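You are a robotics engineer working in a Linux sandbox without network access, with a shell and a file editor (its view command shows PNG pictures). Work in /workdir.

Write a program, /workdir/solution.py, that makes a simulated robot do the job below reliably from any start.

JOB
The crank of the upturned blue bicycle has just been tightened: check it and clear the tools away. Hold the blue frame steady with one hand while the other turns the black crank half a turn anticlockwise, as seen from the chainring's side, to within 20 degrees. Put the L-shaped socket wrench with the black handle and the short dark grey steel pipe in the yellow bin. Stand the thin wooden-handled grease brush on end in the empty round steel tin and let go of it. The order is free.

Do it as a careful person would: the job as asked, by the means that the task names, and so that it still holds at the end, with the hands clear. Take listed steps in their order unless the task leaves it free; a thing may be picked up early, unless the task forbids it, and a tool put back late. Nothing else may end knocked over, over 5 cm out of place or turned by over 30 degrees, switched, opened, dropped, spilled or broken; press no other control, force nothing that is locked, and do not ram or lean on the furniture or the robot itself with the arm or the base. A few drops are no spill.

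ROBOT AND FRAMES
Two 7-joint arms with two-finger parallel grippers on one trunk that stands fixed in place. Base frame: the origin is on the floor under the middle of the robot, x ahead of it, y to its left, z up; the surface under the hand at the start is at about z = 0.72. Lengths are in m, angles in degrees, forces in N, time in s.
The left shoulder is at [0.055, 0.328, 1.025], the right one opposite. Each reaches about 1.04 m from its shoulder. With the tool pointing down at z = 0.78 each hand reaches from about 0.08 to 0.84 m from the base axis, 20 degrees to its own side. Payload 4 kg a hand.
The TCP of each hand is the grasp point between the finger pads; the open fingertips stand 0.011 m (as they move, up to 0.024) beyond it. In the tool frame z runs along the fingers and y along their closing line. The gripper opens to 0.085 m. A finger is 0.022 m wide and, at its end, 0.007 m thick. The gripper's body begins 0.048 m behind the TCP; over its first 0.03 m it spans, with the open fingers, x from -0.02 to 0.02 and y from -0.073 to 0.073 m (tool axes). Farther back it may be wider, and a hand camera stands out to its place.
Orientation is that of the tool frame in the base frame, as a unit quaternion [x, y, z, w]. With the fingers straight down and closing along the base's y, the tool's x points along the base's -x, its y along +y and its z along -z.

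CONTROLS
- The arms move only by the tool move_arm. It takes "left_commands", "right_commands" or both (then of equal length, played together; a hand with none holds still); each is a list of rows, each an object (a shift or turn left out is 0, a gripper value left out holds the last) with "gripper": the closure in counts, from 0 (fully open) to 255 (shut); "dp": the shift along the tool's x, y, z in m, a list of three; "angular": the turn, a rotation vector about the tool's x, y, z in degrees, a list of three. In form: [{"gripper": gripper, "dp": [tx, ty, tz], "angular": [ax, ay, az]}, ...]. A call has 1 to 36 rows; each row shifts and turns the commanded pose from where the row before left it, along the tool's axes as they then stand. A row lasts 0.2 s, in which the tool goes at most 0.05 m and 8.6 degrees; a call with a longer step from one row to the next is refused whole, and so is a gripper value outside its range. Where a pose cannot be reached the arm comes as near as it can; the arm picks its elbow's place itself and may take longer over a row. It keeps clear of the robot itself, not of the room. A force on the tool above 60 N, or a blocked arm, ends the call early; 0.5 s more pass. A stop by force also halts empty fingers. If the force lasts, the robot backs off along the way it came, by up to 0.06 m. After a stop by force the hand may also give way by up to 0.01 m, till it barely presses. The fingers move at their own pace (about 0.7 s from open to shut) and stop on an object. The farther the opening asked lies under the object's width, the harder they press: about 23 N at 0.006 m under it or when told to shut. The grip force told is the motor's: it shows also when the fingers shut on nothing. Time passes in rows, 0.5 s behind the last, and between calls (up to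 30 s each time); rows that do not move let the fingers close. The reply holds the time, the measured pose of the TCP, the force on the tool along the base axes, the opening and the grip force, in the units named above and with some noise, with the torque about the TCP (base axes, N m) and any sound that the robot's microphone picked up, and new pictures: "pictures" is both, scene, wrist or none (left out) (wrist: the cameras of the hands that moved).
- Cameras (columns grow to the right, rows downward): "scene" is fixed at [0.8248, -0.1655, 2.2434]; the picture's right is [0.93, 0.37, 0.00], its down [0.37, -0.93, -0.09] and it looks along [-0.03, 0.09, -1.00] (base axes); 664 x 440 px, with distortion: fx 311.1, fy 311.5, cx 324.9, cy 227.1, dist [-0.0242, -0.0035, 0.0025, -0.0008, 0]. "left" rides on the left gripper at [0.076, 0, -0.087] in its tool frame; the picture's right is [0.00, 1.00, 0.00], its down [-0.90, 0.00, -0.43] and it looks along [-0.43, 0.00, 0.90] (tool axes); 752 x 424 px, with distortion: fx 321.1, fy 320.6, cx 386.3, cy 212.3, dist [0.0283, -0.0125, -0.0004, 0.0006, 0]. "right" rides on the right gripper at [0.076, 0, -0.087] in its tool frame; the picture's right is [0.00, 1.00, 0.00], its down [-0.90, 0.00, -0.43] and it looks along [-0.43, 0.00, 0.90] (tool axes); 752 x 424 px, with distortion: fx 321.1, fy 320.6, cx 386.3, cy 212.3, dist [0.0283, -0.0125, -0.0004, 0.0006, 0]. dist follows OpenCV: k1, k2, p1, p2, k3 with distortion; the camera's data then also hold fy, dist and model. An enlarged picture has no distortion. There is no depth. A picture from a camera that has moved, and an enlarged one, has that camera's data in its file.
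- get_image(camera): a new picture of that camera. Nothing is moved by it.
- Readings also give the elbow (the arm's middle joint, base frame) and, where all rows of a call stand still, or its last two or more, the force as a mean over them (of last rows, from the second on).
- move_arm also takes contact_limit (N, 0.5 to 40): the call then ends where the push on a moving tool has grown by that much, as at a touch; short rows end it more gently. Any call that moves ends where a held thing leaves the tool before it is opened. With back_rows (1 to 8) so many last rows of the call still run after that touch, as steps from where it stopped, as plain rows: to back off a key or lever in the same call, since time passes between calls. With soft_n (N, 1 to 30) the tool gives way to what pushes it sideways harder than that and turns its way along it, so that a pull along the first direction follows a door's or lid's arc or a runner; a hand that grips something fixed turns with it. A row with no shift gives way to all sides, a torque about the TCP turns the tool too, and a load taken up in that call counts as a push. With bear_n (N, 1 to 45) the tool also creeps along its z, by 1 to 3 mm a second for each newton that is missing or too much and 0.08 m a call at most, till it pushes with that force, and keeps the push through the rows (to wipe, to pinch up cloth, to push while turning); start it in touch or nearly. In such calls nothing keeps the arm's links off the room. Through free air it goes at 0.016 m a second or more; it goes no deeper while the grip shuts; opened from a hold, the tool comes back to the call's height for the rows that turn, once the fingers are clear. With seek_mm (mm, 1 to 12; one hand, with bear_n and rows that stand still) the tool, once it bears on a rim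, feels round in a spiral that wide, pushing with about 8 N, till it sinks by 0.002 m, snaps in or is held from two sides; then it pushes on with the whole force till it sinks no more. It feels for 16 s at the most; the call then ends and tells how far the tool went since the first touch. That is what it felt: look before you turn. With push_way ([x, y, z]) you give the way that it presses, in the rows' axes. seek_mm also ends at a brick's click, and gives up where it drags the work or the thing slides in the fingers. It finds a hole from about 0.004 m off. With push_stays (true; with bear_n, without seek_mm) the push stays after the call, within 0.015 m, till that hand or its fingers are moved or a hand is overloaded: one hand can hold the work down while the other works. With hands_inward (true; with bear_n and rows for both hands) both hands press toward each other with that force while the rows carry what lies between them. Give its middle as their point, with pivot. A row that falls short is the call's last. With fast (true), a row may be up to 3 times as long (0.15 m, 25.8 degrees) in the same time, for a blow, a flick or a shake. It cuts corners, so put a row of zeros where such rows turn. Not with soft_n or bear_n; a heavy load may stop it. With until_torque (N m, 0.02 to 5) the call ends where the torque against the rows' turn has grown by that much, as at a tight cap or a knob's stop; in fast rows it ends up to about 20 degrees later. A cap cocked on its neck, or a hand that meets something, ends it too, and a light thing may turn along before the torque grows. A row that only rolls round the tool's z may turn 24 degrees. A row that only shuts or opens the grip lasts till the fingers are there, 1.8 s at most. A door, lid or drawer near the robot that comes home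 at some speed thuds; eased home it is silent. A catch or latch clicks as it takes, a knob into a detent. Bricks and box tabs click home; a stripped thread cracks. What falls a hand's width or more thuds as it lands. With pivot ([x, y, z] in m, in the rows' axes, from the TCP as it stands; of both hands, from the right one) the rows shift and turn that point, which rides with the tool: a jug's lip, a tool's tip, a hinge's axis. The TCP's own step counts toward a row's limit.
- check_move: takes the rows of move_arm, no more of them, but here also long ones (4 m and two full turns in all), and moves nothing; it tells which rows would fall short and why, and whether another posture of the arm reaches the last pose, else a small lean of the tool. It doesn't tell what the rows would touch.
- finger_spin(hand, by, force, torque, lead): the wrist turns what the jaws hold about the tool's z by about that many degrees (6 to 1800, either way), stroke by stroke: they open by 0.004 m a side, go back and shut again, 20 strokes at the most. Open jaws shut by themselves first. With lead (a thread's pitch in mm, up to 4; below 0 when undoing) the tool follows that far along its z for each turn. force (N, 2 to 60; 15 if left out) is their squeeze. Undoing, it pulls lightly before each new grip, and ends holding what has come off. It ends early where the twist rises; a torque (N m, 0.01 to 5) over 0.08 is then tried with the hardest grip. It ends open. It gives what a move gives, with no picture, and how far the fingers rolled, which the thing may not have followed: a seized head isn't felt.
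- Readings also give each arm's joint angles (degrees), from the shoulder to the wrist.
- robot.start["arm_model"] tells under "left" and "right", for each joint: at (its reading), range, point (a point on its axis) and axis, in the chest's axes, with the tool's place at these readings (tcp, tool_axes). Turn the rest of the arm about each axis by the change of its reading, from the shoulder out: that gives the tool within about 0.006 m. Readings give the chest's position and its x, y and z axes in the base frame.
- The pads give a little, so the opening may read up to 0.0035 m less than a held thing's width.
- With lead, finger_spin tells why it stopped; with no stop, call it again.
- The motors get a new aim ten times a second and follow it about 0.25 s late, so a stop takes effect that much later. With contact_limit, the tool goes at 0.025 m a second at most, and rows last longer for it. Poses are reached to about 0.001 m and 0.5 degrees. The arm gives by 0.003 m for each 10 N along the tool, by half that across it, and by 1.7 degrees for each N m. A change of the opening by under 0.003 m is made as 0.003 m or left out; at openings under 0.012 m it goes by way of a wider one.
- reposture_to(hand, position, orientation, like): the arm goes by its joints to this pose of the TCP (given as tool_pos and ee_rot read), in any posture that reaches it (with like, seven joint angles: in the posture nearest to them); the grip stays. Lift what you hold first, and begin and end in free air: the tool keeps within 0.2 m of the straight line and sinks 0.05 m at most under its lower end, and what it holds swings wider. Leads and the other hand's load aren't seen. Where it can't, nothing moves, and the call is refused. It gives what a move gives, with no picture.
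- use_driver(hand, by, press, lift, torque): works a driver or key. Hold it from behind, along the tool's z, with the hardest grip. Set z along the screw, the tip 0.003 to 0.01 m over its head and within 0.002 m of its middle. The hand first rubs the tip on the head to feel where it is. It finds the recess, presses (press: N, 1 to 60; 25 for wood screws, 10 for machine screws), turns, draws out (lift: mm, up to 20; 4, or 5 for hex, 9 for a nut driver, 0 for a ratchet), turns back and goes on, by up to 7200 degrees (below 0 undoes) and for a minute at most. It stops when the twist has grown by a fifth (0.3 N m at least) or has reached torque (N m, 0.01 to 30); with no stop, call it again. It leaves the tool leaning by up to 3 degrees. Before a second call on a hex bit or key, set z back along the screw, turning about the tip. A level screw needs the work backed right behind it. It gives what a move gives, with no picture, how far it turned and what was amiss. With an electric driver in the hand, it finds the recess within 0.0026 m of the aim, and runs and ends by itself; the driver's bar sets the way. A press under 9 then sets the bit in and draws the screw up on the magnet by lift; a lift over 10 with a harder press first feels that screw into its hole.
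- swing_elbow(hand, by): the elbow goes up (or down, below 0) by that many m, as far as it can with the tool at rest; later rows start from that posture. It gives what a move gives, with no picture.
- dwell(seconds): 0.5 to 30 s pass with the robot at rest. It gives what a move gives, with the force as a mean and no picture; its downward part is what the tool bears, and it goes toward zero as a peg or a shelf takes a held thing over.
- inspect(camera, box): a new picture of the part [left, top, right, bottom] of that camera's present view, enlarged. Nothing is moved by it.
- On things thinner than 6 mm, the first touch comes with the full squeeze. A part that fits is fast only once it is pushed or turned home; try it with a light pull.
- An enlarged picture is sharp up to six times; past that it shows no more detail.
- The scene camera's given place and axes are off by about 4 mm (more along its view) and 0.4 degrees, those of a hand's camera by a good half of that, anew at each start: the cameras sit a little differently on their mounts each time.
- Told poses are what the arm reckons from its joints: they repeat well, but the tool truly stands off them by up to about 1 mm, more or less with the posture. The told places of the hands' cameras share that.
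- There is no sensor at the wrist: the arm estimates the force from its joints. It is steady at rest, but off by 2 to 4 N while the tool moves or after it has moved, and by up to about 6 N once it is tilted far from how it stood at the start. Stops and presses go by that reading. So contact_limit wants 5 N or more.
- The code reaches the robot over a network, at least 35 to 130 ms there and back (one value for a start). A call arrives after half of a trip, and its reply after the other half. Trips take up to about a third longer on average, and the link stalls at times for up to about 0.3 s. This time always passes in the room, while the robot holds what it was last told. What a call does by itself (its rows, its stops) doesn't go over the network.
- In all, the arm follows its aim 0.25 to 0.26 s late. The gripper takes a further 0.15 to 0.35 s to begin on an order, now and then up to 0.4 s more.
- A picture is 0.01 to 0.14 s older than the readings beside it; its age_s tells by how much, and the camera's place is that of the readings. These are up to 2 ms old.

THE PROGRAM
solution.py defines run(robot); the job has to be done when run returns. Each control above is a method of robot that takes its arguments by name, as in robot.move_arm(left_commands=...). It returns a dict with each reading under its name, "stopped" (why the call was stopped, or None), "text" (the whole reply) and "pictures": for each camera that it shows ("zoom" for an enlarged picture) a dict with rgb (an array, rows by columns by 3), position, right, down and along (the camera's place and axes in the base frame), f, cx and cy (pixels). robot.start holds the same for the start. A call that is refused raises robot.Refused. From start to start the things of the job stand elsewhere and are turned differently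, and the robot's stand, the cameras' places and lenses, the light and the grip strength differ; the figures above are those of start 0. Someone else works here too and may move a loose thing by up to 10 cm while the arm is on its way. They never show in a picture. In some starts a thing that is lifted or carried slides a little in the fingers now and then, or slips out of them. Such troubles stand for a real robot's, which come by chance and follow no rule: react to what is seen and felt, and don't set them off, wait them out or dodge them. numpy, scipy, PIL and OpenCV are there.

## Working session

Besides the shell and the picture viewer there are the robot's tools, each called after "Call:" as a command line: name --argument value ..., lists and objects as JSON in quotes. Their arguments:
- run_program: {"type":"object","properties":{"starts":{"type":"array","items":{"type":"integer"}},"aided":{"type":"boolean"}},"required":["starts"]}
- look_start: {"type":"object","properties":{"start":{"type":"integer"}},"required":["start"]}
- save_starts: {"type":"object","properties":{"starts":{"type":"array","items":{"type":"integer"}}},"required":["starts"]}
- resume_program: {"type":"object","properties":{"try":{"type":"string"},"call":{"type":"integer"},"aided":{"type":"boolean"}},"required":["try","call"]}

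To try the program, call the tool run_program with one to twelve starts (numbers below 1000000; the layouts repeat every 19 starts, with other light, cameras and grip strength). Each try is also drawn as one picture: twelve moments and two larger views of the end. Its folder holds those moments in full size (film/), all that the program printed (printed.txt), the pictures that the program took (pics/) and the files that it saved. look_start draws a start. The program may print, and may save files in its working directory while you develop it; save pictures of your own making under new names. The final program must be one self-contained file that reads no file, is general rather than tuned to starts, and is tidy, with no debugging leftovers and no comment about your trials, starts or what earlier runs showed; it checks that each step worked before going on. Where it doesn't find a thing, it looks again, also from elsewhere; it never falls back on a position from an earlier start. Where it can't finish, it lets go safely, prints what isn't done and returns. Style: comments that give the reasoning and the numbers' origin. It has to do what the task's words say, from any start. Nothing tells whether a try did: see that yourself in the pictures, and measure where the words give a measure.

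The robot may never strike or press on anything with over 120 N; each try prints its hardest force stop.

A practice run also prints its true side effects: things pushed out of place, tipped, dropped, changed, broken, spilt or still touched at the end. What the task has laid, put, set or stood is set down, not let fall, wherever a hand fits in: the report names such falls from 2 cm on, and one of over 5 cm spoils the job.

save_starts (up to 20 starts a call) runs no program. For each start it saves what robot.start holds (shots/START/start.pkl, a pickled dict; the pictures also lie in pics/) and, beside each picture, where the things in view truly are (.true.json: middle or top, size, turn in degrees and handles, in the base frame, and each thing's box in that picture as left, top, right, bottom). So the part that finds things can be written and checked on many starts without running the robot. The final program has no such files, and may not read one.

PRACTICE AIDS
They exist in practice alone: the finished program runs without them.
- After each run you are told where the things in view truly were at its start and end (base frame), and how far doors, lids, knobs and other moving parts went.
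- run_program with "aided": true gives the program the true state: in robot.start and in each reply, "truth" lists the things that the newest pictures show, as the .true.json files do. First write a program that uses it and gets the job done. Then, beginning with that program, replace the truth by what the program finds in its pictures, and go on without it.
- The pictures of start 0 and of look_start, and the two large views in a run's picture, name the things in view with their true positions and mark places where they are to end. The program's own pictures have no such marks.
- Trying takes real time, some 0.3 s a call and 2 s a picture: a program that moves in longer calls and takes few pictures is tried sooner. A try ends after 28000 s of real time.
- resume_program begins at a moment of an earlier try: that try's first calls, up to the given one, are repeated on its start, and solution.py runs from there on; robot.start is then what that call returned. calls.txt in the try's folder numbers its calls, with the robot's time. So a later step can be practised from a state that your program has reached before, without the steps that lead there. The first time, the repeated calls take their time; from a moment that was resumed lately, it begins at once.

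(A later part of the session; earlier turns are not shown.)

```bash
cd /workdir/dev; cat p3_eyes.py
```

```text
# ---------------------------------------------------------------- seeing
# Everything is found in one way: a sketch of the thing is laid into the picture, and shifted
# until its lines lie on the picture's edges. Edges outlast sun, shade and colour casts.

def spot(point, axis=Z, side=0.0, front=0.0):
    """A point of a sketch. It stands off a bar's axis by side across the line of sight and by
    front along it, which gives the outline of a round bar from wherever it is seen."""
    return [*point, *axis, side, front]


def line(points, side=0.0):
    """Probes for an edge along these points: pairs of spots that show its direction."""
    axes = unit(np.gradient(np.array(points, float), axis=0))
    return [(spot(p, axis, side), spot(p + 0.001 * axis, axis, side)) for p, axis in zip(points, axes)]


def along(a, b, spacing=0.008):
    """Points on the way from a to b that keep off its ends."""
    count = max(2, round(np.linalg.norm(np.subtract(b, a)) / spacing))
    return np.linspace(a, b, 2 * count + 1)[1::2]


def circle(centre, radius, upright=False, count=36):
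    """Points round a circle in the x-y plane or, if upright, in the x-z plane."""
    angles = np.linspace(0, 2 * np.pi, count, endpoint=False)[:, None]
    return centre + radius * (np.cos(angles) * X + np.sin(angles) * (Z if upright else Y))


def radial(centre, first, second, upright=False, count=24):
    """Probes that compare two circles about one centre."""
    circles = [circle(centre, radius, upright, count) for radius in (first, second)]
    return [(spot(a), spot(b)) for a, b in zip(*circles)]


def sides(a, b, radius, spacing=0.008):
    """Probes for the two long edges of a round bar."""
    return line(along(a, b, spacing), radius) + line(along(a, b, spacing), -radius)


def end(a, b, radius):
    """Probes for the edge across the end b of a bar."""
    axis = unit(np.subtract(b, a))
    return [[spot(b, axis, radius * np.sin(angle), radius * np.cos(angle))
             for angle in (first, first + 0.05)] for first in np.linspace(-0.7, 0.7, 5)]


def beyond(a, b, radius):
    """Probes for sides that go on past the end b: a sign of something longer than the bar."""
    axis = unit(np.subtract(b, a))
    return sides(b + 0.008 * axis, b + 0.032 * axis, radius)


def across(a, b, first, second, spacing=0.016):
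    """Probes that compare two places to either side of a bar's axis, all along it."""
    axis = unit(np.subtract(b, a))
    return [(spot(p, axis, way * first), spot(p, axis, way * second))
            for p in along(a, b, spacing) for way in (1, -1)]


def flanks(a, b, radius):
    """Probes that compare a bar with what lies to its left and right."""
    return across(a, b, radius / 2, radius + 0.004)


# What a probe asks for, as weights on the maps that features() makes: an edge, yellow, or that its
# first spot be darker, warmer, redder, yellower, greener or bluer than its second. A step in the
# logarithm of the colours by one over the weight counts as plain to see.
EDGE, YELLOW = np.eye(6)[[0, 2]]
DARKER, WARMER, REDDER, YELLOWER, GREENER, BLUER = (np.array((0, 0, 0, *weights)) for weights in (
    (0, -5, 0), (7, 0, -7), (2, -2, 0), (0, 12, -12), (-14, 14, 0), (-3, -3, 6)))
GRAIN = 0.014           # the floor's own speckle makes edges up to about this strong
UNSEEN = 0.3            # what a hidden probe counts for: about as much as a look-alike gets


class Sketch:
    """How a thing looks: parts of (weight, kind, probes), in the thing's own frame. A part with
    a negative weight is something that must not be there."""

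    def __init__(self, *parts):
        self.probes = np.array([probe for _, _, probes in parts for probe in probes])
        self.kinds = np.array([kind for _, kind, probes in parts for _ in probes])
        self.weights = np.array([weight / len(probes) for weight, _, probes in parts for _ in probes])
        self.weights /= self.weights[self.weights > 0].sum()
        self.part = np.array([k for k, (_, _, probes) in enumerate(parts) for _ in probes])  # DEV

    def spots(self, poses, eye):
        """Where the probes' spots are, for a batch of poses seen from eye."""
        flat = self.probes.reshape(-1, 8)
        points, axes = placed(poses, flat[:, :3]), flat[:, 3:6] @ poses[:, :3, :3].transpose(0, 2, 1)
        side = unit(np.cross(axes, points - eye))
        # Of the two halves of a bar's end, the one that sticks out farther makes the outline.
        front = np.cross(axes, side) * np.sign(((points - eye) * axes).sum(-1, keepdims=True))
        return points + flat[:, 6:7] * side + flat[:, 7:] * front


def features(rgb):
    """Six maps of a picture: two for edges, one for yellow, and the logarithm of each colour.

    An edge is kept as a vector of twice its angle, so that it does not matter which side is the
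    brighter. Its length is near 1 on any sharp edge, and small on speckle and on soft shading.
    """
    # The logarithm makes a step the same in sun and shade; the 25 keeps dark grain from growing.
    log = np.log(cv2.GaussianBlur(rgb.astype(np.float32), (0, 0), 0.8) + 25)
    gx, gy = (cv2.Sobel(log, -1, *order, scale=1 / 8) for order in ((1, 0), (0, 1)))
    slope = np.sqrt((gx * gx + gy * gy).mean(-1)) + 1e-6
    crest = np.maximum(slope - 0.8 * cv2.GaussianBlur(slope, (0, 0), 2.5), 0)
    scale = crest / np.hypot(cv2.dilate(crest, np.ones((3, 3), np.uint8)), GRAIN) / slope ** 2
    # Green over blue: about 0.1 on concrete, 0.25 on wood, and 0.4 or more on the yellow bin.
    yellow = np.clip((log[..., 1] - log[..., 2] - 0.22) / 0.15, -1, 1)
    cosine, sine = (gy * gy - gx * gx).mean(-1), -2 * (gx * gy).mean(-1)
    return np.dstack([cosine * scale, sine * scale, yellow, log])


class View:
    """One picture, with the place that it was taken from."""

    def __init__(self, picture, offset=np.zeros(3)):
        self.picture = picture
        self.eye = picture["position"] + offset
        self.axes = np.column_stack([picture[axis] for axis in ("right", "down", "along")])
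        self.free = np.ones(picture["rgb"].shape[:2], np.float32)
        self.free[[0, 1, -2, -1]] = self.free[:, [0, 1, -2, -1]] = 0
        self.maps = {0: features(picture["rgb"])}

    def project(self, points):
        """The pixels of points in the base frame; what is not before the lens goes far outside."""
        camera = self.picture
        x, y, z = np.moveaxis((points - self.eye) @ self.axes, -1, 0)
        ahead = z > 0.5 * np.hypot(x, y)        # up to 63 degrees off axis: past the picture's corners
        x, y = np.where(ahead, x, 0) / z, np.where(ahead, y, 0) / z
        k1, k2, p1, p2, k3 = camera.get("dist", np.zeros(5))
        r2 = x * x + y * y
        gain = 1 + r2 * (k1 + r2 * (k2 + r2 * k3))
        fx, fy = camera["f"], camera.get("fy", camera["f"])
        u = camera["cx"] + fx * (x * gain + 2 * p1 * x * y + p2 * (r2 + 2 * x * x))
        v = camera["cy"] + fy * (y * gain + 2 * p2 * x * y + p1 * (r2 + 2 * y * y))
        return np.stack([np.where(ahead, u, -1000), v], -1).astype(np.float32)

    def cover(self, points):
        """Leave out the part of the picture that a convex body with these corners hides."""
        pixels = self.project(np.array(points))
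        pixels = pixels[pixels[:, 0] > -1000].round().astype(np.int32)
        if len(pixels):
            cv2.fillConvexPoly(self.free, cv2.convexHull(pixels), 0)

    def cover_hand(self, hand, opening):
        """Each finger is a pad with a knuckle behind it, and links that spread from there."""
        half, tip = opening / 2, fingertip(opening)
        for way in (1, -1):
            pad = itertools.product((-0.013, 0.013), (half - 0.002, half + 0.016), (tip + 0.002, -0.045))
            links = [*itertools.product((-0.015, 0.018), (half - 0.002, half + 0.04), (tip - 0.038,)),
                     *itertools.product((-0.015, 0.018), (0.009, 0.075), (-0.07,))]
            for corners in (pad, links):
                self.cover(placed(hand, np.array(list(corners)) * (1, way, 1)))

    def cover_tool(self, tool, pose):
        for a, b, radius in tool.bars:
            box = (radius + 0.002) * np.array(list(itertools.product((-0.9, 0.9), repeat=3)))
            self.cover(placed(pose, np.vstack([a + box, b + box])))

    def read(self, image, points):
        return cv2.remap(image, self.project(points), None, cv2.INTER_LINEAR)

    def match(self, sketch, poses, reach=0.0):
        """For each pose: how well the sketch fits (1 at best), and the share of it that is in view.
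        With a reach (m), edges that far off count too."""
        spots = sketch.spots(poses, self.eye)
        pixels = self.project(spots)
        spread = reach * self.picture["f"] / np.linalg.norm(poses[0, :3, 3] - self.eye)
        blur = 2 ** round(np.log2(spread / 2)) if spread > 1.5 else 0
        if blur not in self.maps:
            self.maps[blur] = cv2.GaussianBlur(self.maps[0], (0, 0), blur)
            self.maps[blur][..., :2] *= np.hypot(1, blur / 1.5)     # blur thins an edge by that much
        values = cv2.remap(self.maps[blur], pixels, None, cv2.INTER_LINEAR)
        free = cv2.remap(self.free, pixels, None, cv2.INTER_LINEAR)
        first, second, seen = values[:, ::2], values[:, 1::2], free[:, ::2] * free[:, 1::2]
        dx, dy = np.moveaxis(pixels[:, 1::2] - pixels[:, ::2], -1, 0)
        doubled = 2 * np.arctan2(dy, dx)
        edge = first[..., 0] * np.cos(doubled) + first[..., 1] * np.sin(doubled)
        marks = (sketch.kinds[:, 0] * edge + sketch.kinds[:, 2] * first[..., 2]
                 + np.tanh(((first - second)[..., 3:] * sketch.kinds[:, 3:]).sum(-1)))
        marks = np.where(sketch.weights > 0, marks, np.maximum(marks, 0))
        self.marks = marks; self.seen = seen  # DEV
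        weights = np.abs(sketch.weights)
        return (marks * seen) @ sketch.weights, seen @ weights / weights.sum()

    def from_above(self, image, xs, ys, height):
        """An image in the picture's pixels as a map of the level plane at this height, and where
        that map is good: in view, and seen at no more than 55 degrees from overhead."""
        points = np.stack([*np.meshgrid(xs, ys), np.full((len(ys), len(xs)), height)], -1)
        steep = unit(self.eye - points)[..., 2] > np.cos(np.radians(55))
        return self.read(image, points), steep & (self.read(self.free, points) > 0.99)


def merits(views, sketch, poses, reach=0.0):
    """For each pose: how well the sketch fits the views as a whole, and the share that is in view."""
    batches = np.array_split(np.asarray(poses), 1 + len(poses) // 1000)     # to spare memory
    scores, shares = np.mean([np.hstack([view.match(sketch, batch, reach) for batch in batches])
                              for view in views], axis=0)
    return scores + UNSEEN * (1 - shares), shares


def likeliest(views, sketch, poses, reach, count):
    return np.asarray(poses)[np.argsort(-merits(views, sketch, poses, reach)[0])[:count]]


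def fit(views, sketch, poses, steps, halvings=5):
    """Shift and turn each of the poses, in its own frame and by ever smaller steps (x, y, z, and
    degrees about them), to where the sketch fits the views best. The worse half drops out after
    each round. Returns the best pose, its merit, and the share of the sketch that is in view."""
    poses = begun = np.array(poses)
    ways = np.array(list(itertools.product(*[(0, -step, step) if step else (0,) for step in steps])))
    for level in range(halvings):
        moves = np.tile(np.eye(4), (len(ways), 1, 1))
        moves[:, :3, 3] = ways[:, :3] / 2 ** level
        moves[:, :3, :3] = Rotation.from_rotvec(ways[:, 3:] / 2 ** level, degrees=True).as_matrix()
        reach = max(steps[:3]) / 2 ** level if level < halvings - 1 else 0
        for _ in range(6):
            trials = poses[:, None] @ moves
            worth, shares = np.reshape(merits(views, sketch, trials.reshape(-1, 4, 4), reach),
                                       (2, len(poses), -1))
            # A shift has to be worth something, so that a pose stays as it is in any direction
            # that the picture says nothing about.
            moved = np.abs((inverse(begun)[:, None] @ trials)[..., :3, 3]).sum(-1) / max(steps[:3])
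            index = np.arange(len(poses)), (worth - 0.01 * moved).argmax(1)
            poses = trials[index]
            if not index[1].any():
                break
        order = np.argsort(-worth[index])[:max(len(poses) // 2, 3)]
        poses, begun, worth, shares = (a[order] for a in (poses, begun, worth[index], shares[index]))
    return poses[0], worth[0], shares[0]


def in_view(merit, share):
    """How well the part of a sketch that is in view fits."""
    return (merit - UNSEEN * (1 - share)) / max(share, 0.01)


# ---------------------------------------------------------------- what lies on the floor

def sketch_wrench():
    (butt, neck, radius), (_, _, thin), _, shank, socket = WRENCH.bars
    handle, shaft = (neck, butt, radius), (neck, (0.066, 0, 0), thin)
    # A hard shadow has the same outline. But the handle is bluish all across, and the head is
    # darker than the shank.
    head = [(spot((x, 0.006, 0.005)), spot((x, 0.016, 0.005))) for x in (0.075, 0.079)]
    return Sketch((2.5, EDGE, sides(*handle)), (1.5, EDGE, sides(*shaft)),
                  (1.5, EDGE, sides(*shank)), (1, EDGE, sides(*socket)),
                  (0.6, EDGE, end(*handle)), (0.4, EDGE, end(*socket)),
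                  (1.5, DARKER / 2, flanks(*handle) + flanks(*shaft)), (1, DARKER, head),
                  (1.5, 2 * BLUER, flanks(*handle)), (-1, 2 * BLUER, across(neck, butt, 0, 0.007)),
                  (-1, EDGE, beyond(*handle)), (-1, EDGE, sides(*shaft[:2], radius)),
                  (-2, YELLOW, across(neck, butt, 0.003, 0)))


def sketch_pipe():
    (a, b, radius), = PIPE.bars
    # Unlike its shadow it is greenish, and darker at its sides than along its middle.
    return Sketch((4, EDGE, sides(a, b, radius)), (2, EDGE, end(a, b, radius) + end(b, a, radius)),
                  (1, DARKER, across(a, b, radius - 0.002, radius + 0.002)),
                  (1, DARKER, across(a, b, radius - 0.002, 0.002)), (2, GREENER, flanks(a, b, radius)),
                  (-2, EDGE, beyond(a, b, radius) + beyond(b, a, radius)))


def sketch_brush():
    (butt, neck, radius), ferrule, bristles = BRUSH.bars
    handle = neck, butt, radius
    # The bare metal of the ferrule, between wood and reddish bristles, tells which end is which.
    band = [(spot(x * X), spot(0.046 * X)) for x in (0.022, 0.07)]
    return Sketch((3, EDGE, sides(*handle)), (1.5, EDGE, sides(*ferrule) + sides(*bristles)),
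                  (1, EDGE, end(*handle) + end(*bristles)), (0.7, WARMER, flanks(*handle)),
                  (1.5, YELLOWER, flanks(*handle)), (2, WARMER, band),
                  (-1.5, EDGE, beyond(*handle) + beyond(*bristles)),
                  (-3, YELLOW, across(ferrule[0], bristles[1], 0.004, 0)))


def sketch_bin():
    def outline(x, y, z, corners):
        corners = np.multiply(corners, (x, y, z))
        return [probe for a, b in zip(corners, corners[1:]) for probe in line(along(a, b, 0.015))]

    rim, front = [(1, 1, 1), (-1, 1, 1), (-1, -1, 1), (1, -1, 1)], [(1, -1, 1), (1, 1, 1)]
    x, y = np.subtract(BIN_HALF, 0.002)
    # The side walls stand out beyond the low lip, which tells the front from the back.
    tips = [probe for side in (0.0715, -0.0715)
            for probe in line(along((0.09, side, BIN_TOP), (x, side, BIN_TOP)))]
    return Sketch((4, EDGE, outline(x, y, BIN_TOP, rim)), (1, EDGE, outline(x, y, BIN_LIP, front)),
                  (1.5, EDGE, outline(0.111, 0.069, BIN_FLOOR, rim + rim[:1])),
                  (1.5, YELLOW, outline(0.108, 0.065, BIN_TOP - 0.005, rim)), (1, YELLOW, tips))


def sketch_tin():
    # Rim and floor together tell it from lids and rings. A jar's lid of the same width has an
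    # orange wall, too; the tin's is plain steel.
    return Sketch((3, EDGE, line(circle(TIN_TOP * Z, TIN_RADIUS - 0.001))),
                  (2, EDGE, line(circle(TIN_FLOOR * Z, TIN_RADIUS - 0.0015))),
                  (-3, REDDER, radial(TIN_TOP * Z, TIN_RADIUS - 0.0005, TIN_RADIUS - 0.009)))


# For each thing: its sketch, and the merit that it needs. That is about the most that anything else
# on a workshop floor gets from the sketch; the thing itself gets 0.1 to 0.3 more.
LOOKS = {WRENCH: (sketch_wrench(), 0.48), PIPE: (sketch_pipe(), 0.48), BRUSH: (sketch_brush(), 0.53),
         BIN: (sketch_bin(), 0.47), TIN: (sketch_tin(), 0.33)}
SURE = 0.06             # a thing that fits this much better than that needs no second look


def guesses(view, sketch, resting, level, yaws):
    """Poses worth a closer look, for a thing that has the pose resting at the base's origin. The
    edges of its sketch that lie level high in its frame are slid over a map of that plane."""
    cell, half = 0.0025, 60
    xs, ys = np.arange(0.2, 1.05, cell), np.arange(-0.85, 0.85, cell)
    rgb, good = view.from_above(view.picture["rgb"], xs, ys, resting[2, 3] + level)
    if not good.any():
        return []
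    left, top, width, height = cv2.boundingRect(good.astype(np.uint8))
    part = np.s_[top:top + height, left:left + width]
    maps = cv2.GaussianBlur(features(rgb[part])[..., :3] * good[part][..., None], (0, 0), 1.0)
    maps = cv2.copyMakeBorder(maps, half, half, half, half, cv2.BORDER_CONSTANT)
    used = (np.abs(sketch.probes[:, 0, 2] - level) < 0.01) & sketch.kinds[:, :3].any(1)
    edge, _, yellow = sketch.kinds[used, :3].T
    poses = []
    for yaw in yaws:
        turned = turn(Z, yaw) @ resting
        spots = sketch.spots(turned[None], 100 * Z)[0].reshape(-1, 2, 3)[used]
        dx, dy = unit(spots[:, 1, :2] - spots[:, 0, :2]).T
        wanted = np.column_stack([edge * (dx * dx - dy * dy), edge * 2 * dx * dy, yellow])
        score = np.zeros((height, width), np.float32)
        for (u, v), weights in zip((spots[:, 0, :2] / cell).round().astype(int) + half,
                                   wanted * sketch.weights[used, None]):
            score += cv2.transform(maps[v:v + height, u:u + width], weights[None])
        peaks = np.flatnonzero((score == cv2.dilate(score, np.ones((7, 7), np.uint8))) & (score > 0))
        poses += [shift(xs[left + k % width], ys[top + k // width]) @ turned
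                  for k in peaks[np.argsort(-score.flat[peaks])[:40]]]
    return poses


def find(thing, view, near=None):
    """The best pose for a thing on the floor, and by how much it fits better than a look-alike
    would; that is 0 at most if too little of it shows. Near a pose where it is expected, it may be
    largely hidden and needs less proof."""
    sketch, needed = LOOKS[thing]
    steps = np.array((0.004, 0.004, 0, 0, 0, 0 if thing == TIN else 3))
    resting = shift(z=FLOOR + (thing.radius if isinstance(thing, Tool) else 0))
    level, turns = {BIN: (BIN_TOP, 360), TIN: (TIN_TOP, 1), PIPE: (0, 180)}.get(thing, (0, 360))
    poses = [pose for side_up in ((0, 180) if thing is WRENCH else (0,))
             for pose in guesses(view, sketch, resting @ turn(X, side_up), level, range(0, turns, 5))]
    rough = []          # each a pose, the share of the sketch that must be in view, and a credit
    if poses:
        best, _, _ = fit([view], sketch, likeliest([view], sketch, poses, 0.004, 24), steps)
        # Only both its ends tell a tool from other bars; bin and tin may be hidden a little more.
        rough.append((best, 0.85 if isinstance(thing, Tool) else 0.7, 0))
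    if near is not None:
        lying = shift(*near[:2, 3]) @ turn(Z, heading(near)) @ resting
        rough.append((lying @ turn(X, 180 if near[2, 2] < 0 else 0), 0.2, SURE))
    found = [(None, -1)]
    for guess, least_share, credit in rough:
        # From all round it, because the shadow beside a thing makes a second, poorer fit.
        around = [guess @ shift(y=aside) @ turn(Z, askew)
                  for aside in (0, -0.006, 0.006) for askew in (0, -4, 4)]
        pose, merit, share = fit([view], sketch, around, steps / 2, 4)
        find.dbg.append((pose, merit, share))  # DEV
        found.append((pose, in_view(merit, share) + credit - needed if share > least_share
                      else min(merit - needed, 0)))
    print('  find', thing, *['| %s %d %.2f %.2f' % (p[:2, 3].round(4).tolist(), round(heading(p)), in_view(m, s), s) for p, m, s in find.dbg[-len(rough):]])  # DEV
    return max(found, key=lambda entry: entry[1])
find.dbg = []  # DEV


def find_standing(views, tin):
    """The pose of the brush where it stands in the tin, or None. Only its handle shows. It takes
    views from two sides, since in one alone anything that lies behind the tin can stand in for it."""
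    butt, _, radius = BRUSH.bars[0]
    handle = (0, 0, 0), butt, radius
    sketch = Sketch((3, EDGE, sides(*handle)), (0.7, EDGE, end(*handle)),
                    (1, WARMER, flanks(*handle)), (1, YELLOWER, flanks(*handle)))
    room, length = TIN_RADIUS - radius, BRUSH.bars[-1][1][0]
    feet = [foot for off, count in ((0, 1), (room / 2, 6), (room, 12))
            for foot in circle(TIN_FLOOR * Z, off, count=count)]
    poses = [tin @ aimed(foot, rim - foot, Y) @ turn(Y, 90) @ shift(-length)
             for foot in feet for rim in circle(TIN_TOP * Z, room, count=48)]
    pose, _, _ = fit(views, sketch, likeliest(views, sketch, poses, 0.006, 12),
                     (0, 0.003, 0.003, 0, 2, 2), 4)
    find_standing.dbg = pose, [merits([view], sketch, [pose])[0][0] for view in views]  # DEV
    # An empty tin, or a handle that is hidden, gets about UNSEEN; the handle gets twice that.
    return pose if all(merits([view], sketch, [pose])[0][0] > 0.48 for view in views) else None


def sketch_held(tool):
    """What shows how far a held tool has slid: the edges that run across it."""
    a, b, radius = tool.bars[0]
    if tool is PIPE:
        return Sketch((2, EDGE, end(a, b, radius) + end(b, a, radius)),
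                      (-1, EDGE, beyond(a, b, radius) + beyond(b, a, radius)))
    if tool is WRENCH:
        # The black handle and head stand out to both sides of the thin shaft.
        shoulders = [(spot((x + 0.0025 * way, y, 0)), spot((x - 0.0025 * way, y, 0)))
                     for x, way in ((0.0165, -1), (0.0665, 1), (0.0875, -1)) for y in (-0.008, 0.008)]
        return Sketch((2, DARKER / 2, shoulders), (1, EDGE, sides(*tool.bars[3], 0.004)))
    # The ferrule's two borders, on its upper face.
    borders = [probe for x in (0.033, 0.0545)
               for probe in line(along((x, -0.005, 0.005), (x, 0.005, 0.005), 0.002))]
    band = [(spot((outer, 0, 0.005)), spot((inner, 0, 0.005)))
            for outer, inner in ((0.028, 0.038), (0.06, 0.05))]
    return Sketch((2, EDGE, borders), (1, EDGE, end(b, a, radius)), (2, WARMER, band))


def find_hold(tool, view, hand, hold):
    """How a tool lies in the fingers. The pads leave it free to slide along itself only."""
    slides = np.arange(-0.05, 0.051, 0.001)
    holds = np.array([hold @ shift(slide) for slide in slides])
    worth, shares = merits([view], sketch_held(tool), hand @ holds, 0.002)
    # A change has to show clearly in the picture to be believed.
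    best = (worth - np.minimum(20 * np.abs(slides), 0.08)).argmax()
    print('  hold', tool, slides[best].round(3), worth[best].round(2), worth[50].round(2))  # DEV
    return holds[best] if in_view(worth[best], shares[best]) > 0.45 else hold


class FloorMap:
    """How crowded the floor is before the robot, by the edges in the latest picture of each spot."""

    CELL = 0.005
    XS, YS = np.arange(0.2, 0.8, CELL), np.arange(-0.4, 0.4, CELL)

    def __init__(self):
        self.edges = np.ones((len(self.YS), len(self.XS)), np.float32)      # unseen counts as full

    def add(self, view):
        strength = cv2.blur(np.linalg.norm(view.maps[0][..., :2], axis=-1), (15, 15))
        edges, good = view.from_above(strength, self.XS, self.YS, FLOOR)
        self.edges[good] = edges[good]

    def crowding(self, points):
        """For each row of points, the most edges within 0.03 m of any of them (0 to 1)."""
        cells = ((points[..., :2] - (self.XS[0], self.YS[0])) / self.CELL).astype(np.float32)
        nearby = cv2.dilate(self.edges, np.ones((13, 13), np.uint8))
        return cv2.remap(nearby, cells, None, cv2.INTER_NEAREST, borderValue=1).max(1)


# ---------------------------------------------------------------- the bicycle

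def sketch_frame():
    """The blue tubes, the black chainring and the bright bolt in its middle."""
    ring, bolt = -RING_OUT * Y, -0.078 * Y
    return Sketch((4, EDGE, [probe for tube in BLUE_TUBES for probe in sides(*tube, 0.02)]),
                  (3, BLUER, [probe for a, b, radius in BLUE_TUBES
                              for probe in across(a, b, 0, radius + 0.015, 0.04)]),
                  (3, EDGE, line(circle(ring, RING_RADIUS, True))),
                  (1.5, DARKER, radial(ring, RING_RADIUS - 0.008, RING_RADIUS + 0.008, True)),
                  (1, EDGE, line(circle(bolt, 0.0075, True, 12))),
                  (0.5, DARKER / 3, radial(bolt, 0.011, 0.003, True, 8)))


def sketch_crank():
    """The crank pointing along x: its arm, the pedal's eye, and the chainring's five bright bolts."""
    arm = (0.03, -CRANK_OUT, 0), (CRANK_LENGTH - 0.015, -CRANK_OUT, 0), 0.0105
    eye = np.array([CRANK_LENGTH, -0.0815, 0])
    bolts = [probe for bolt in placed(turn(Y, -20), circle(-0.055 * Y, 0.072, True, 5))
             for probe in radial(bolt, 0.006, 0, True, 4)]
    return Sketch((3, EDGE, sides(*arm)), (1.5, EDGE, line(circle(eye, 0.0155, True, 16))),
                  (2, DARKER / 2, across((RING_RADIUS, -CRANK_OUT, 0), arm[1], 0.007, 0.016)),
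                  (1.5, DARKER / 2, bolts))


def find_frame(views):
    """The bicycle's pose, anywhere within reach ahead with the chainring toward the robot, or None."""
    sketch = sketch_frame()
    places = np.array([shift(x, y, FLOOR + SPINDLE_HEIGHT) for x in np.arange(0.7, 1.25, 0.03)
                       for y in np.arange(-0.36, 0.4, 0.03)])
    poses = np.vstack([places @ turn(Z, yaw) for yaw in range(-126, -50, 6)])
    pose, merit, share = fit(views, sketch, likeliest(views, sketch, poses, 0.02, 16),
                             (0.012, 0.012, 0, 0, 0, 2))
    return pose if share > 0.6 and in_view(merit, share) > 0.4 else None


def find_crank(views, bike):
    """From close by: the bicycle's exact pose and the crank's angle, or None."""
    bike, merit, share = fit(views, sketch_frame(), [bike], (0.004, 0.004, 0.004, 0, 0, 1), 4)
    angles = np.arange(0, 360, 0.5)
    worth, shares = merits(views, sketch_crank(), [bike @ turn(Y, -angle) for angle in angles])
    best = worth.argmax()
    find_crank.dbg = worth[best], worth[np.abs(wrapped(angles - angles[best])) > 10].max()  # DEV
    if in_view(merit, share) > 0.4 and in_view(worth[best], shares[best]) > 0.35:
        return bike, angles[best]
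    return None


# ---------------------------------------------------------------- the hands' own cameras

def camera_offset(picture, hand):
    """A hand's camera sits some 3 mm off its told place. The open fingertips in its picture
    show by how much, in the tool's axes."""
    # The grey plate on the camera's side of each fingertip, and the far edge of its pad.
    plate = [(0.011, 0.044, -0.0264), (0.011, 0.044, 0.008),
             (0.011, 0.0493, 0.008), (0.011, 0.0493, -0.0264)]
    edges = [*zip(plate, plate[1:] + plate[:1]), ((-0.0105, 0.0427, -0.022), (-0.0105, 0.0427, 0.004))]
    sketch = Sketch(*[(1, EDGE, line(along(a, b, 0.003) * (1, way, 1)))
                      for a, b in edges for way in (1, -1)])
    near = [hand @ shift(*corner) for corner in itertools.product((-0.003, 0.003), repeat=3)]
    pose, merit, share = fit([View(picture)], sketch, near, (0.002, 0.002, 0.002, 0, 0, 0))
    return -(inverse(hand) @ pose)[:3, 3] if in_view(merit, share) > 0.45 else np.zeros(3)
```

```bash
cd /workdir/dev; cat p2_arm.py
```

```text
# ---------------------------------------------------------------- arms

class Chain:
    """The kinematics of one arm, for whole batches of postures (joint angles in radians)."""

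    # First guesses: elbow up or swung to either side, wrist bent either way, hand at three rolls.
    SEEDS = np.radians([(15 + swing, 35, swing, 85, 0, bend, roll) for swing in (0, -55, 55)
                        for bend in (55, -45) for roll in (0, -110, 110)])

    def __init__(self, start, side):
        model = start["arm_model"][side]
        chest = shift(*start["chest position"])
        chest[:3, :3] = np.transpose(start["chest axes"])
        self.zero = np.radians(model["at"])
        self.low, self.high = np.radians(model["range"]).T
        self.points = placed(chest, model["point"])
        self.axes = unit(np.array(model["axis"]) @ chest[:3, :3].T)
        self.tool = chest @ aimed(model["tcp"], model["tool_axes"][2], model["tool_axes"][1])
        self.skew = np.array([np.cross(np.eye(3), axis) for axis in self.axes])

    def forward(self, q):
        """The tool's poses, and a point on each joint's axis with that axis."""
        rot, offset = np.tile(np.eye(3), (len(q), 1, 1)), np.zeros((len(q), 3))
        points, axes = np.empty((2, len(q), 7, 3))
        for j, skew in enumerate(self.skew):
            points[:, j], axes[:, j] = rot @ self.points[j] + offset, rot @ self.axes[j]
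            angle = (q[:, j] - self.zero[j])[:, None, None]
            rot = rot @ (np.eye(3) + np.sin(angle) * skew + (1 - np.cos(angle)) * (skew @ skew))
            offset = points[:, j] - rot @ self.points[j]
        motion = np.tile(np.eye(4), (len(q), 1, 1))
        motion[:, :3, :3], motion[:, :3, 3] = rot, offset
        return motion @ self.tool, points, axes

    def solve(self, goals, q, rounds=20):
        """Damped least squares from q to the goals: the postures, and which of them got there."""
        lever = 0.3                     # m for each radian: about the hand's length
        for _ in range(rounds):
            tool, points, axes = self.forward(q)
            swing = Rotation.from_matrix(goals[..., :3, :3] @ tool[:, :3, :3].transpose(0, 2, 1))
            error = np.hstack([goals[..., :3, 3] - tool[:, :3, 3], lever * swing.as_rotvec()])
            rates = np.concatenate([np.cross(axes, tool[:, None, :3, 3] - points), lever * axes], 2)
            normal = rates.transpose(0, 2, 1) @ rates + 1e-4 * np.eye(6)
            step = (rates @ np.linalg.solve(normal, error[..., None]))[..., 0]
            step *= 0.5 / np.maximum(np.abs(step).max(1, keepdims=True), 0.5)
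            q = np.clip(q + step, self.low + 0.15, self.high - 0.15)    # 9 degrees of reserve
        return q, np.linalg.norm(error, axis=1) < 1e-3

    def strain(self, q):
        """How awkward postures are: 0 is easy; about 1 is a joint at its limit or a straight wrist,
        which cannot turn every way. An elbow that sinks toward the floor's things is ruled out."""
        room = np.degrees(np.minimum(q - self.low, self.high - q))
        elbow = self.forward(q)[1][:, 3, 2]
        straight_wrist = np.clip(1 - np.degrees(np.abs(q[:, 5])) / 30, 0, 1)
        return (1.5 * (np.clip(1 - room / 45, 0, 1) ** 2).sum(1) + 1.5 * straight_wrist ** 2
                + 0.1 * (q[:, [2, 4]] ** 2).sum(1) + np.where(elbow < FLOOR + 0.28, np.inf, 0))

    def postures(self, paths, now=None):
        """For paths of equally many poses, each pose near the one before it: the posture to begin
        each path with, and the worst strain along it (infinite if it is out of reach). Given the
        posture that the arm has now, those near it are preferred."""
        paths = np.asarray(paths)
        seeds = self.SEEDS if now is None else np.vstack([self.SEEDS, now])
        goals = np.repeat(paths, len(seeds), axis=0)
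        first, reached = self.solve(goals[:, 0], np.tile(seeds, (len(paths), 1)))
        q, worst = first, self.strain(first)
        for k in range(1, paths.shape[1]):
            before = q
            q, there = self.solve(goals[:, k], q, 7)
            reached &= there & (np.abs(q - before).max(1) < 1.0)    # no flip of the wrist
            worst = np.maximum(worst, self.strain(q))
        if now is not None:
            worst += 0.15 * np.abs(first - now).sum(1)
        worst = np.where(reached, worst, np.inf).reshape(len(paths), -1)
        best = worst.argmin(1)
        return first.reshape(len(paths), -1, 7)[np.arange(len(paths)), best], worst.min(1)


class Lost(Trouble):
    """What the hand held has left its fingers."""

    def __init__(self, tool, place):
        super().__init__(f"the {tool} left the fingers")
        self.tool, self.place = tool, place


class Arm:
    """One arm with its gripper, moved by poses in the base frame."""

    OPEN = 0.085

    def __init__(self, robot, side):
        self.robot, self.side = robot, side
        self.outward = 1 if side == "left" else -1
        self.chain = Chain(robot.start, side)
        self.held = self.hold = None    # the tool in the fingers, and its pose in the hand
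        self.reading = robot.start
        self.aim = self.pose            # rows count from the pose last commanded
        self.tallest = BIN_TOP          # the highest thing on the floor that it has to cross
        self.offset = camera_offset(robot.start["pictures"][side], self.pose)

    @property
    def pose(self):
        pose = shift(*self.reading[self.side + "_tool_pos"])
        pose[:3, :3] = Rotation.from_quat(self.reading[self.side + "_ee_rot"]).as_matrix()
        return pose

    @property
    def joints(self):
        return np.radians(self.reading[self.side + "_joint angles"])

    @property
    def opening(self):
        return self.reading[self.side + "_opening"]

    def at(self, pose, distance=0.004, angle=2.0):
        off, turned = apart(self.pose, pose)
        return off < distance and turned < angle

    def _feel_load(self):
        """Fingers that have lost their load shut on nothing."""
        if self.held and self.opening < self.held.radius:
            tool, self.held = self.held, None
            raise Lost(tool, self.pose @ self.hold)

    def _send(self, rows, aim, **options):
        """Play rows that end at aim. After a stop the robot goes on from where the hand stands."""
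        try:
            self.reading = self.robot.move_arm(**{self.side + "_commands": rows}, **options)
        except self.robot.Refused as refusal:
            raise Trouble(f"a move was refused ({refusal})") from refusal
        self.aim = self.pose if self.reading["stopped"] else aim
        self._feel_load()
        return self.reading["stopped"]

    def move(self, way, step=0.04, angle=7.5, **options):
        """Go in straight lines through the poses of way. Returns why it stopped early, or None."""
        poses = [self.aim]
        for goal in way:
            poses += between(poses[-1], goal, step, angle)
        for first in range(0, len(poses) - 1, 36):                  # 36 rows to a call
            part = poses[first:first + 37]
            rows = [{"dp": (inverse(a) @ b)[:3, 3].tolist(), "angular": twist(a, b).tolist()}
                    for a, b in zip(part, part[1:])]
            if stopped := self._send(rows, part[-1], **options):
                return stopped
        if not self.at(self.aim, 0.002, 1.0):                       # an outstretched arm lags
            if stopped := self._send([{}, {}], self.aim):
                return stopped
        if not self.at(self.aim, 0.003, 1.5):                       # it fell short, or gave way
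            self.aim = self.pose
        return None

    def go(self, way, **options):
        """Move where nothing should be met, and make sure of arriving."""
        stopped = self.move(way, **options)
        if not stopped and not self.at(way[-1], 0.003, 1.5):
            stopped = self.move(way[-1:], **options)
        if stopped or not self.at(way[-1]):
            raise Trouble(f"the {self.side} hand did not get to its place ({stopped or 'out of reach'})")

    def grip(self, opening):
        """Set the opening (0.335 mm to a count); 0 presses with the whole force."""
        if opening and abs(opening - self.opening) < 0.002:
            return
        before = self.pose
        self._send([{"gripper": int(np.clip(round(255 - opening / 0.000335), 0, 255))}], self.aim)
        if not self.at(before, 0.0015):     # closing fingers draw the hand onto a fixed thing
            self.aim = self.pose

    def look(self):
        """A new picture from this hand's camera. It also shows how the load lies in the fingers."""
        picture = self.robot.get_image(camera=self.side)["pictures"][self.side]
        view = View(picture, self.pose[:3, :3] @ self.offset)
        view.cover_hand(self.pose, self.opening)
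        if self.held:
            self.hold = find_hold(self.held, view, self.pose, self.hold)
            view.cover_tool(self.held, self.pose @ self.hold)
        return view

    def reposture(self, pose, q):
        """Go to pose by the joints, into posture q. Returns whether the robot found a way."""
        try:
            self.reading = self.robot.reposture_to(
                hand=self.side, position=pose[:3, 3].tolist(), like=np.degrees(q).tolist(),
                orientation=Rotation.from_matrix(pose[:3, :3]).as_quat().tolist())
        except self.robot.Refused:
            return False
        arrived = not self.reading["stopped"] and self.at(pose, 0.01, 4)
        self.aim = pose if arrived else self.pose
        self._feel_load()
        return arrived

    def raised(self, pose, q, level):
        """The pose lifted to level, and drawn in as far as an outstretched arm needs for that."""
        rise = max(level - pose[2, 3], 0)
        inward = unit((self.chain.points[1] - pose[:3, 3]) * (1, 1, 0))
        poses = np.array([shift(*rise * (Z + share * inward)) @ pose for share in (0, 0.25, 0.5, 0.8)])
        postures, reached = self.chain.solve(poses, np.tile(q, (len(poses), 1)))
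        easy = reached & (postures[:, 3] > min(q[3], np.radians(25)) - 0.02)    # elbow still bent
        return poses[easy.argmax()]

    def rise(self, level, step):
        """Go up to level, if the hand is lower."""
        if self.aim[2, 3] < level - 0.002:
            self.go([self.raised(self.aim, self.joints, level)], step=step)

    def travel(self, goal, q=None):
        """Cross over everything on the floor to goal, and arrive in the posture q.

        The TCP goes straight, but the hand turns as it would if all joints ran evenly to q: that
        picks the way round that keeps the last joint off its limit.
        """
        if q is None:
            (q,), (strain,) = self.chain.postures([[goal]], self.joints)
            if np.isinf(strain):
                raise Trouble(f"a place is out of the {self.side} arm's reach")
        # A move by the joints may sag by 0.05 m; a load may tip a little further than it was seen.
        level, step = FLOOR + self.tallest + 0.1, 0.04
        if self.held:
            load = placed(np.array([self.aim, goal]) @ self.hold, self.held.balls[:, :3])
            hanging = ([[self.aim[2, 3]], [goal[2, 3]]] - load[..., 2]).max()
            level, step = FLOOR + self.tallest + 0.05 + max(hanging, 0.035), 0.03
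        self.rise(level, step)
        end = self.raised(goal, q, level)
        change = np.degrees(np.abs(q - self.joints).max())
        count = 1 + int(change / (25 if self.held else 60))
        postures = np.linspace(self.joints, q, count + 1)[1:]
        way = self.chain.forward(postures)[0]
        way[:, :3, 3] = np.linspace(self.aim[:3, 3], end[:3, 3], count + 1)[1:]
        way[-1] = end
        postures = self.chain.solve(way, postures)[0]
        if self.held or change < 45:
            # Rows are smooth, but the robot places the elbow itself; where that has strayed far
            # from the plan, it is put right at the end.
            stopped = self.move(way, step)
            if stopped:
                raise Trouble(f"the {self.side} hand was stopped on its way ({stopped})")
            if not self.at(end, 0.02, 5) or np.degrees(np.abs(self.joints - postures[-1]).max()) > 50:
                self.reposture(end, postures[-1])
        else:
            # Hops by the joints, short enough to stay near the straight line.
            for pose, posture in zip(way, postures):
                self.reposture(pose, posture)
        if not np.allclose(self.aim, goal, atol=1e-4):
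            self.go([goal], step=step)
```

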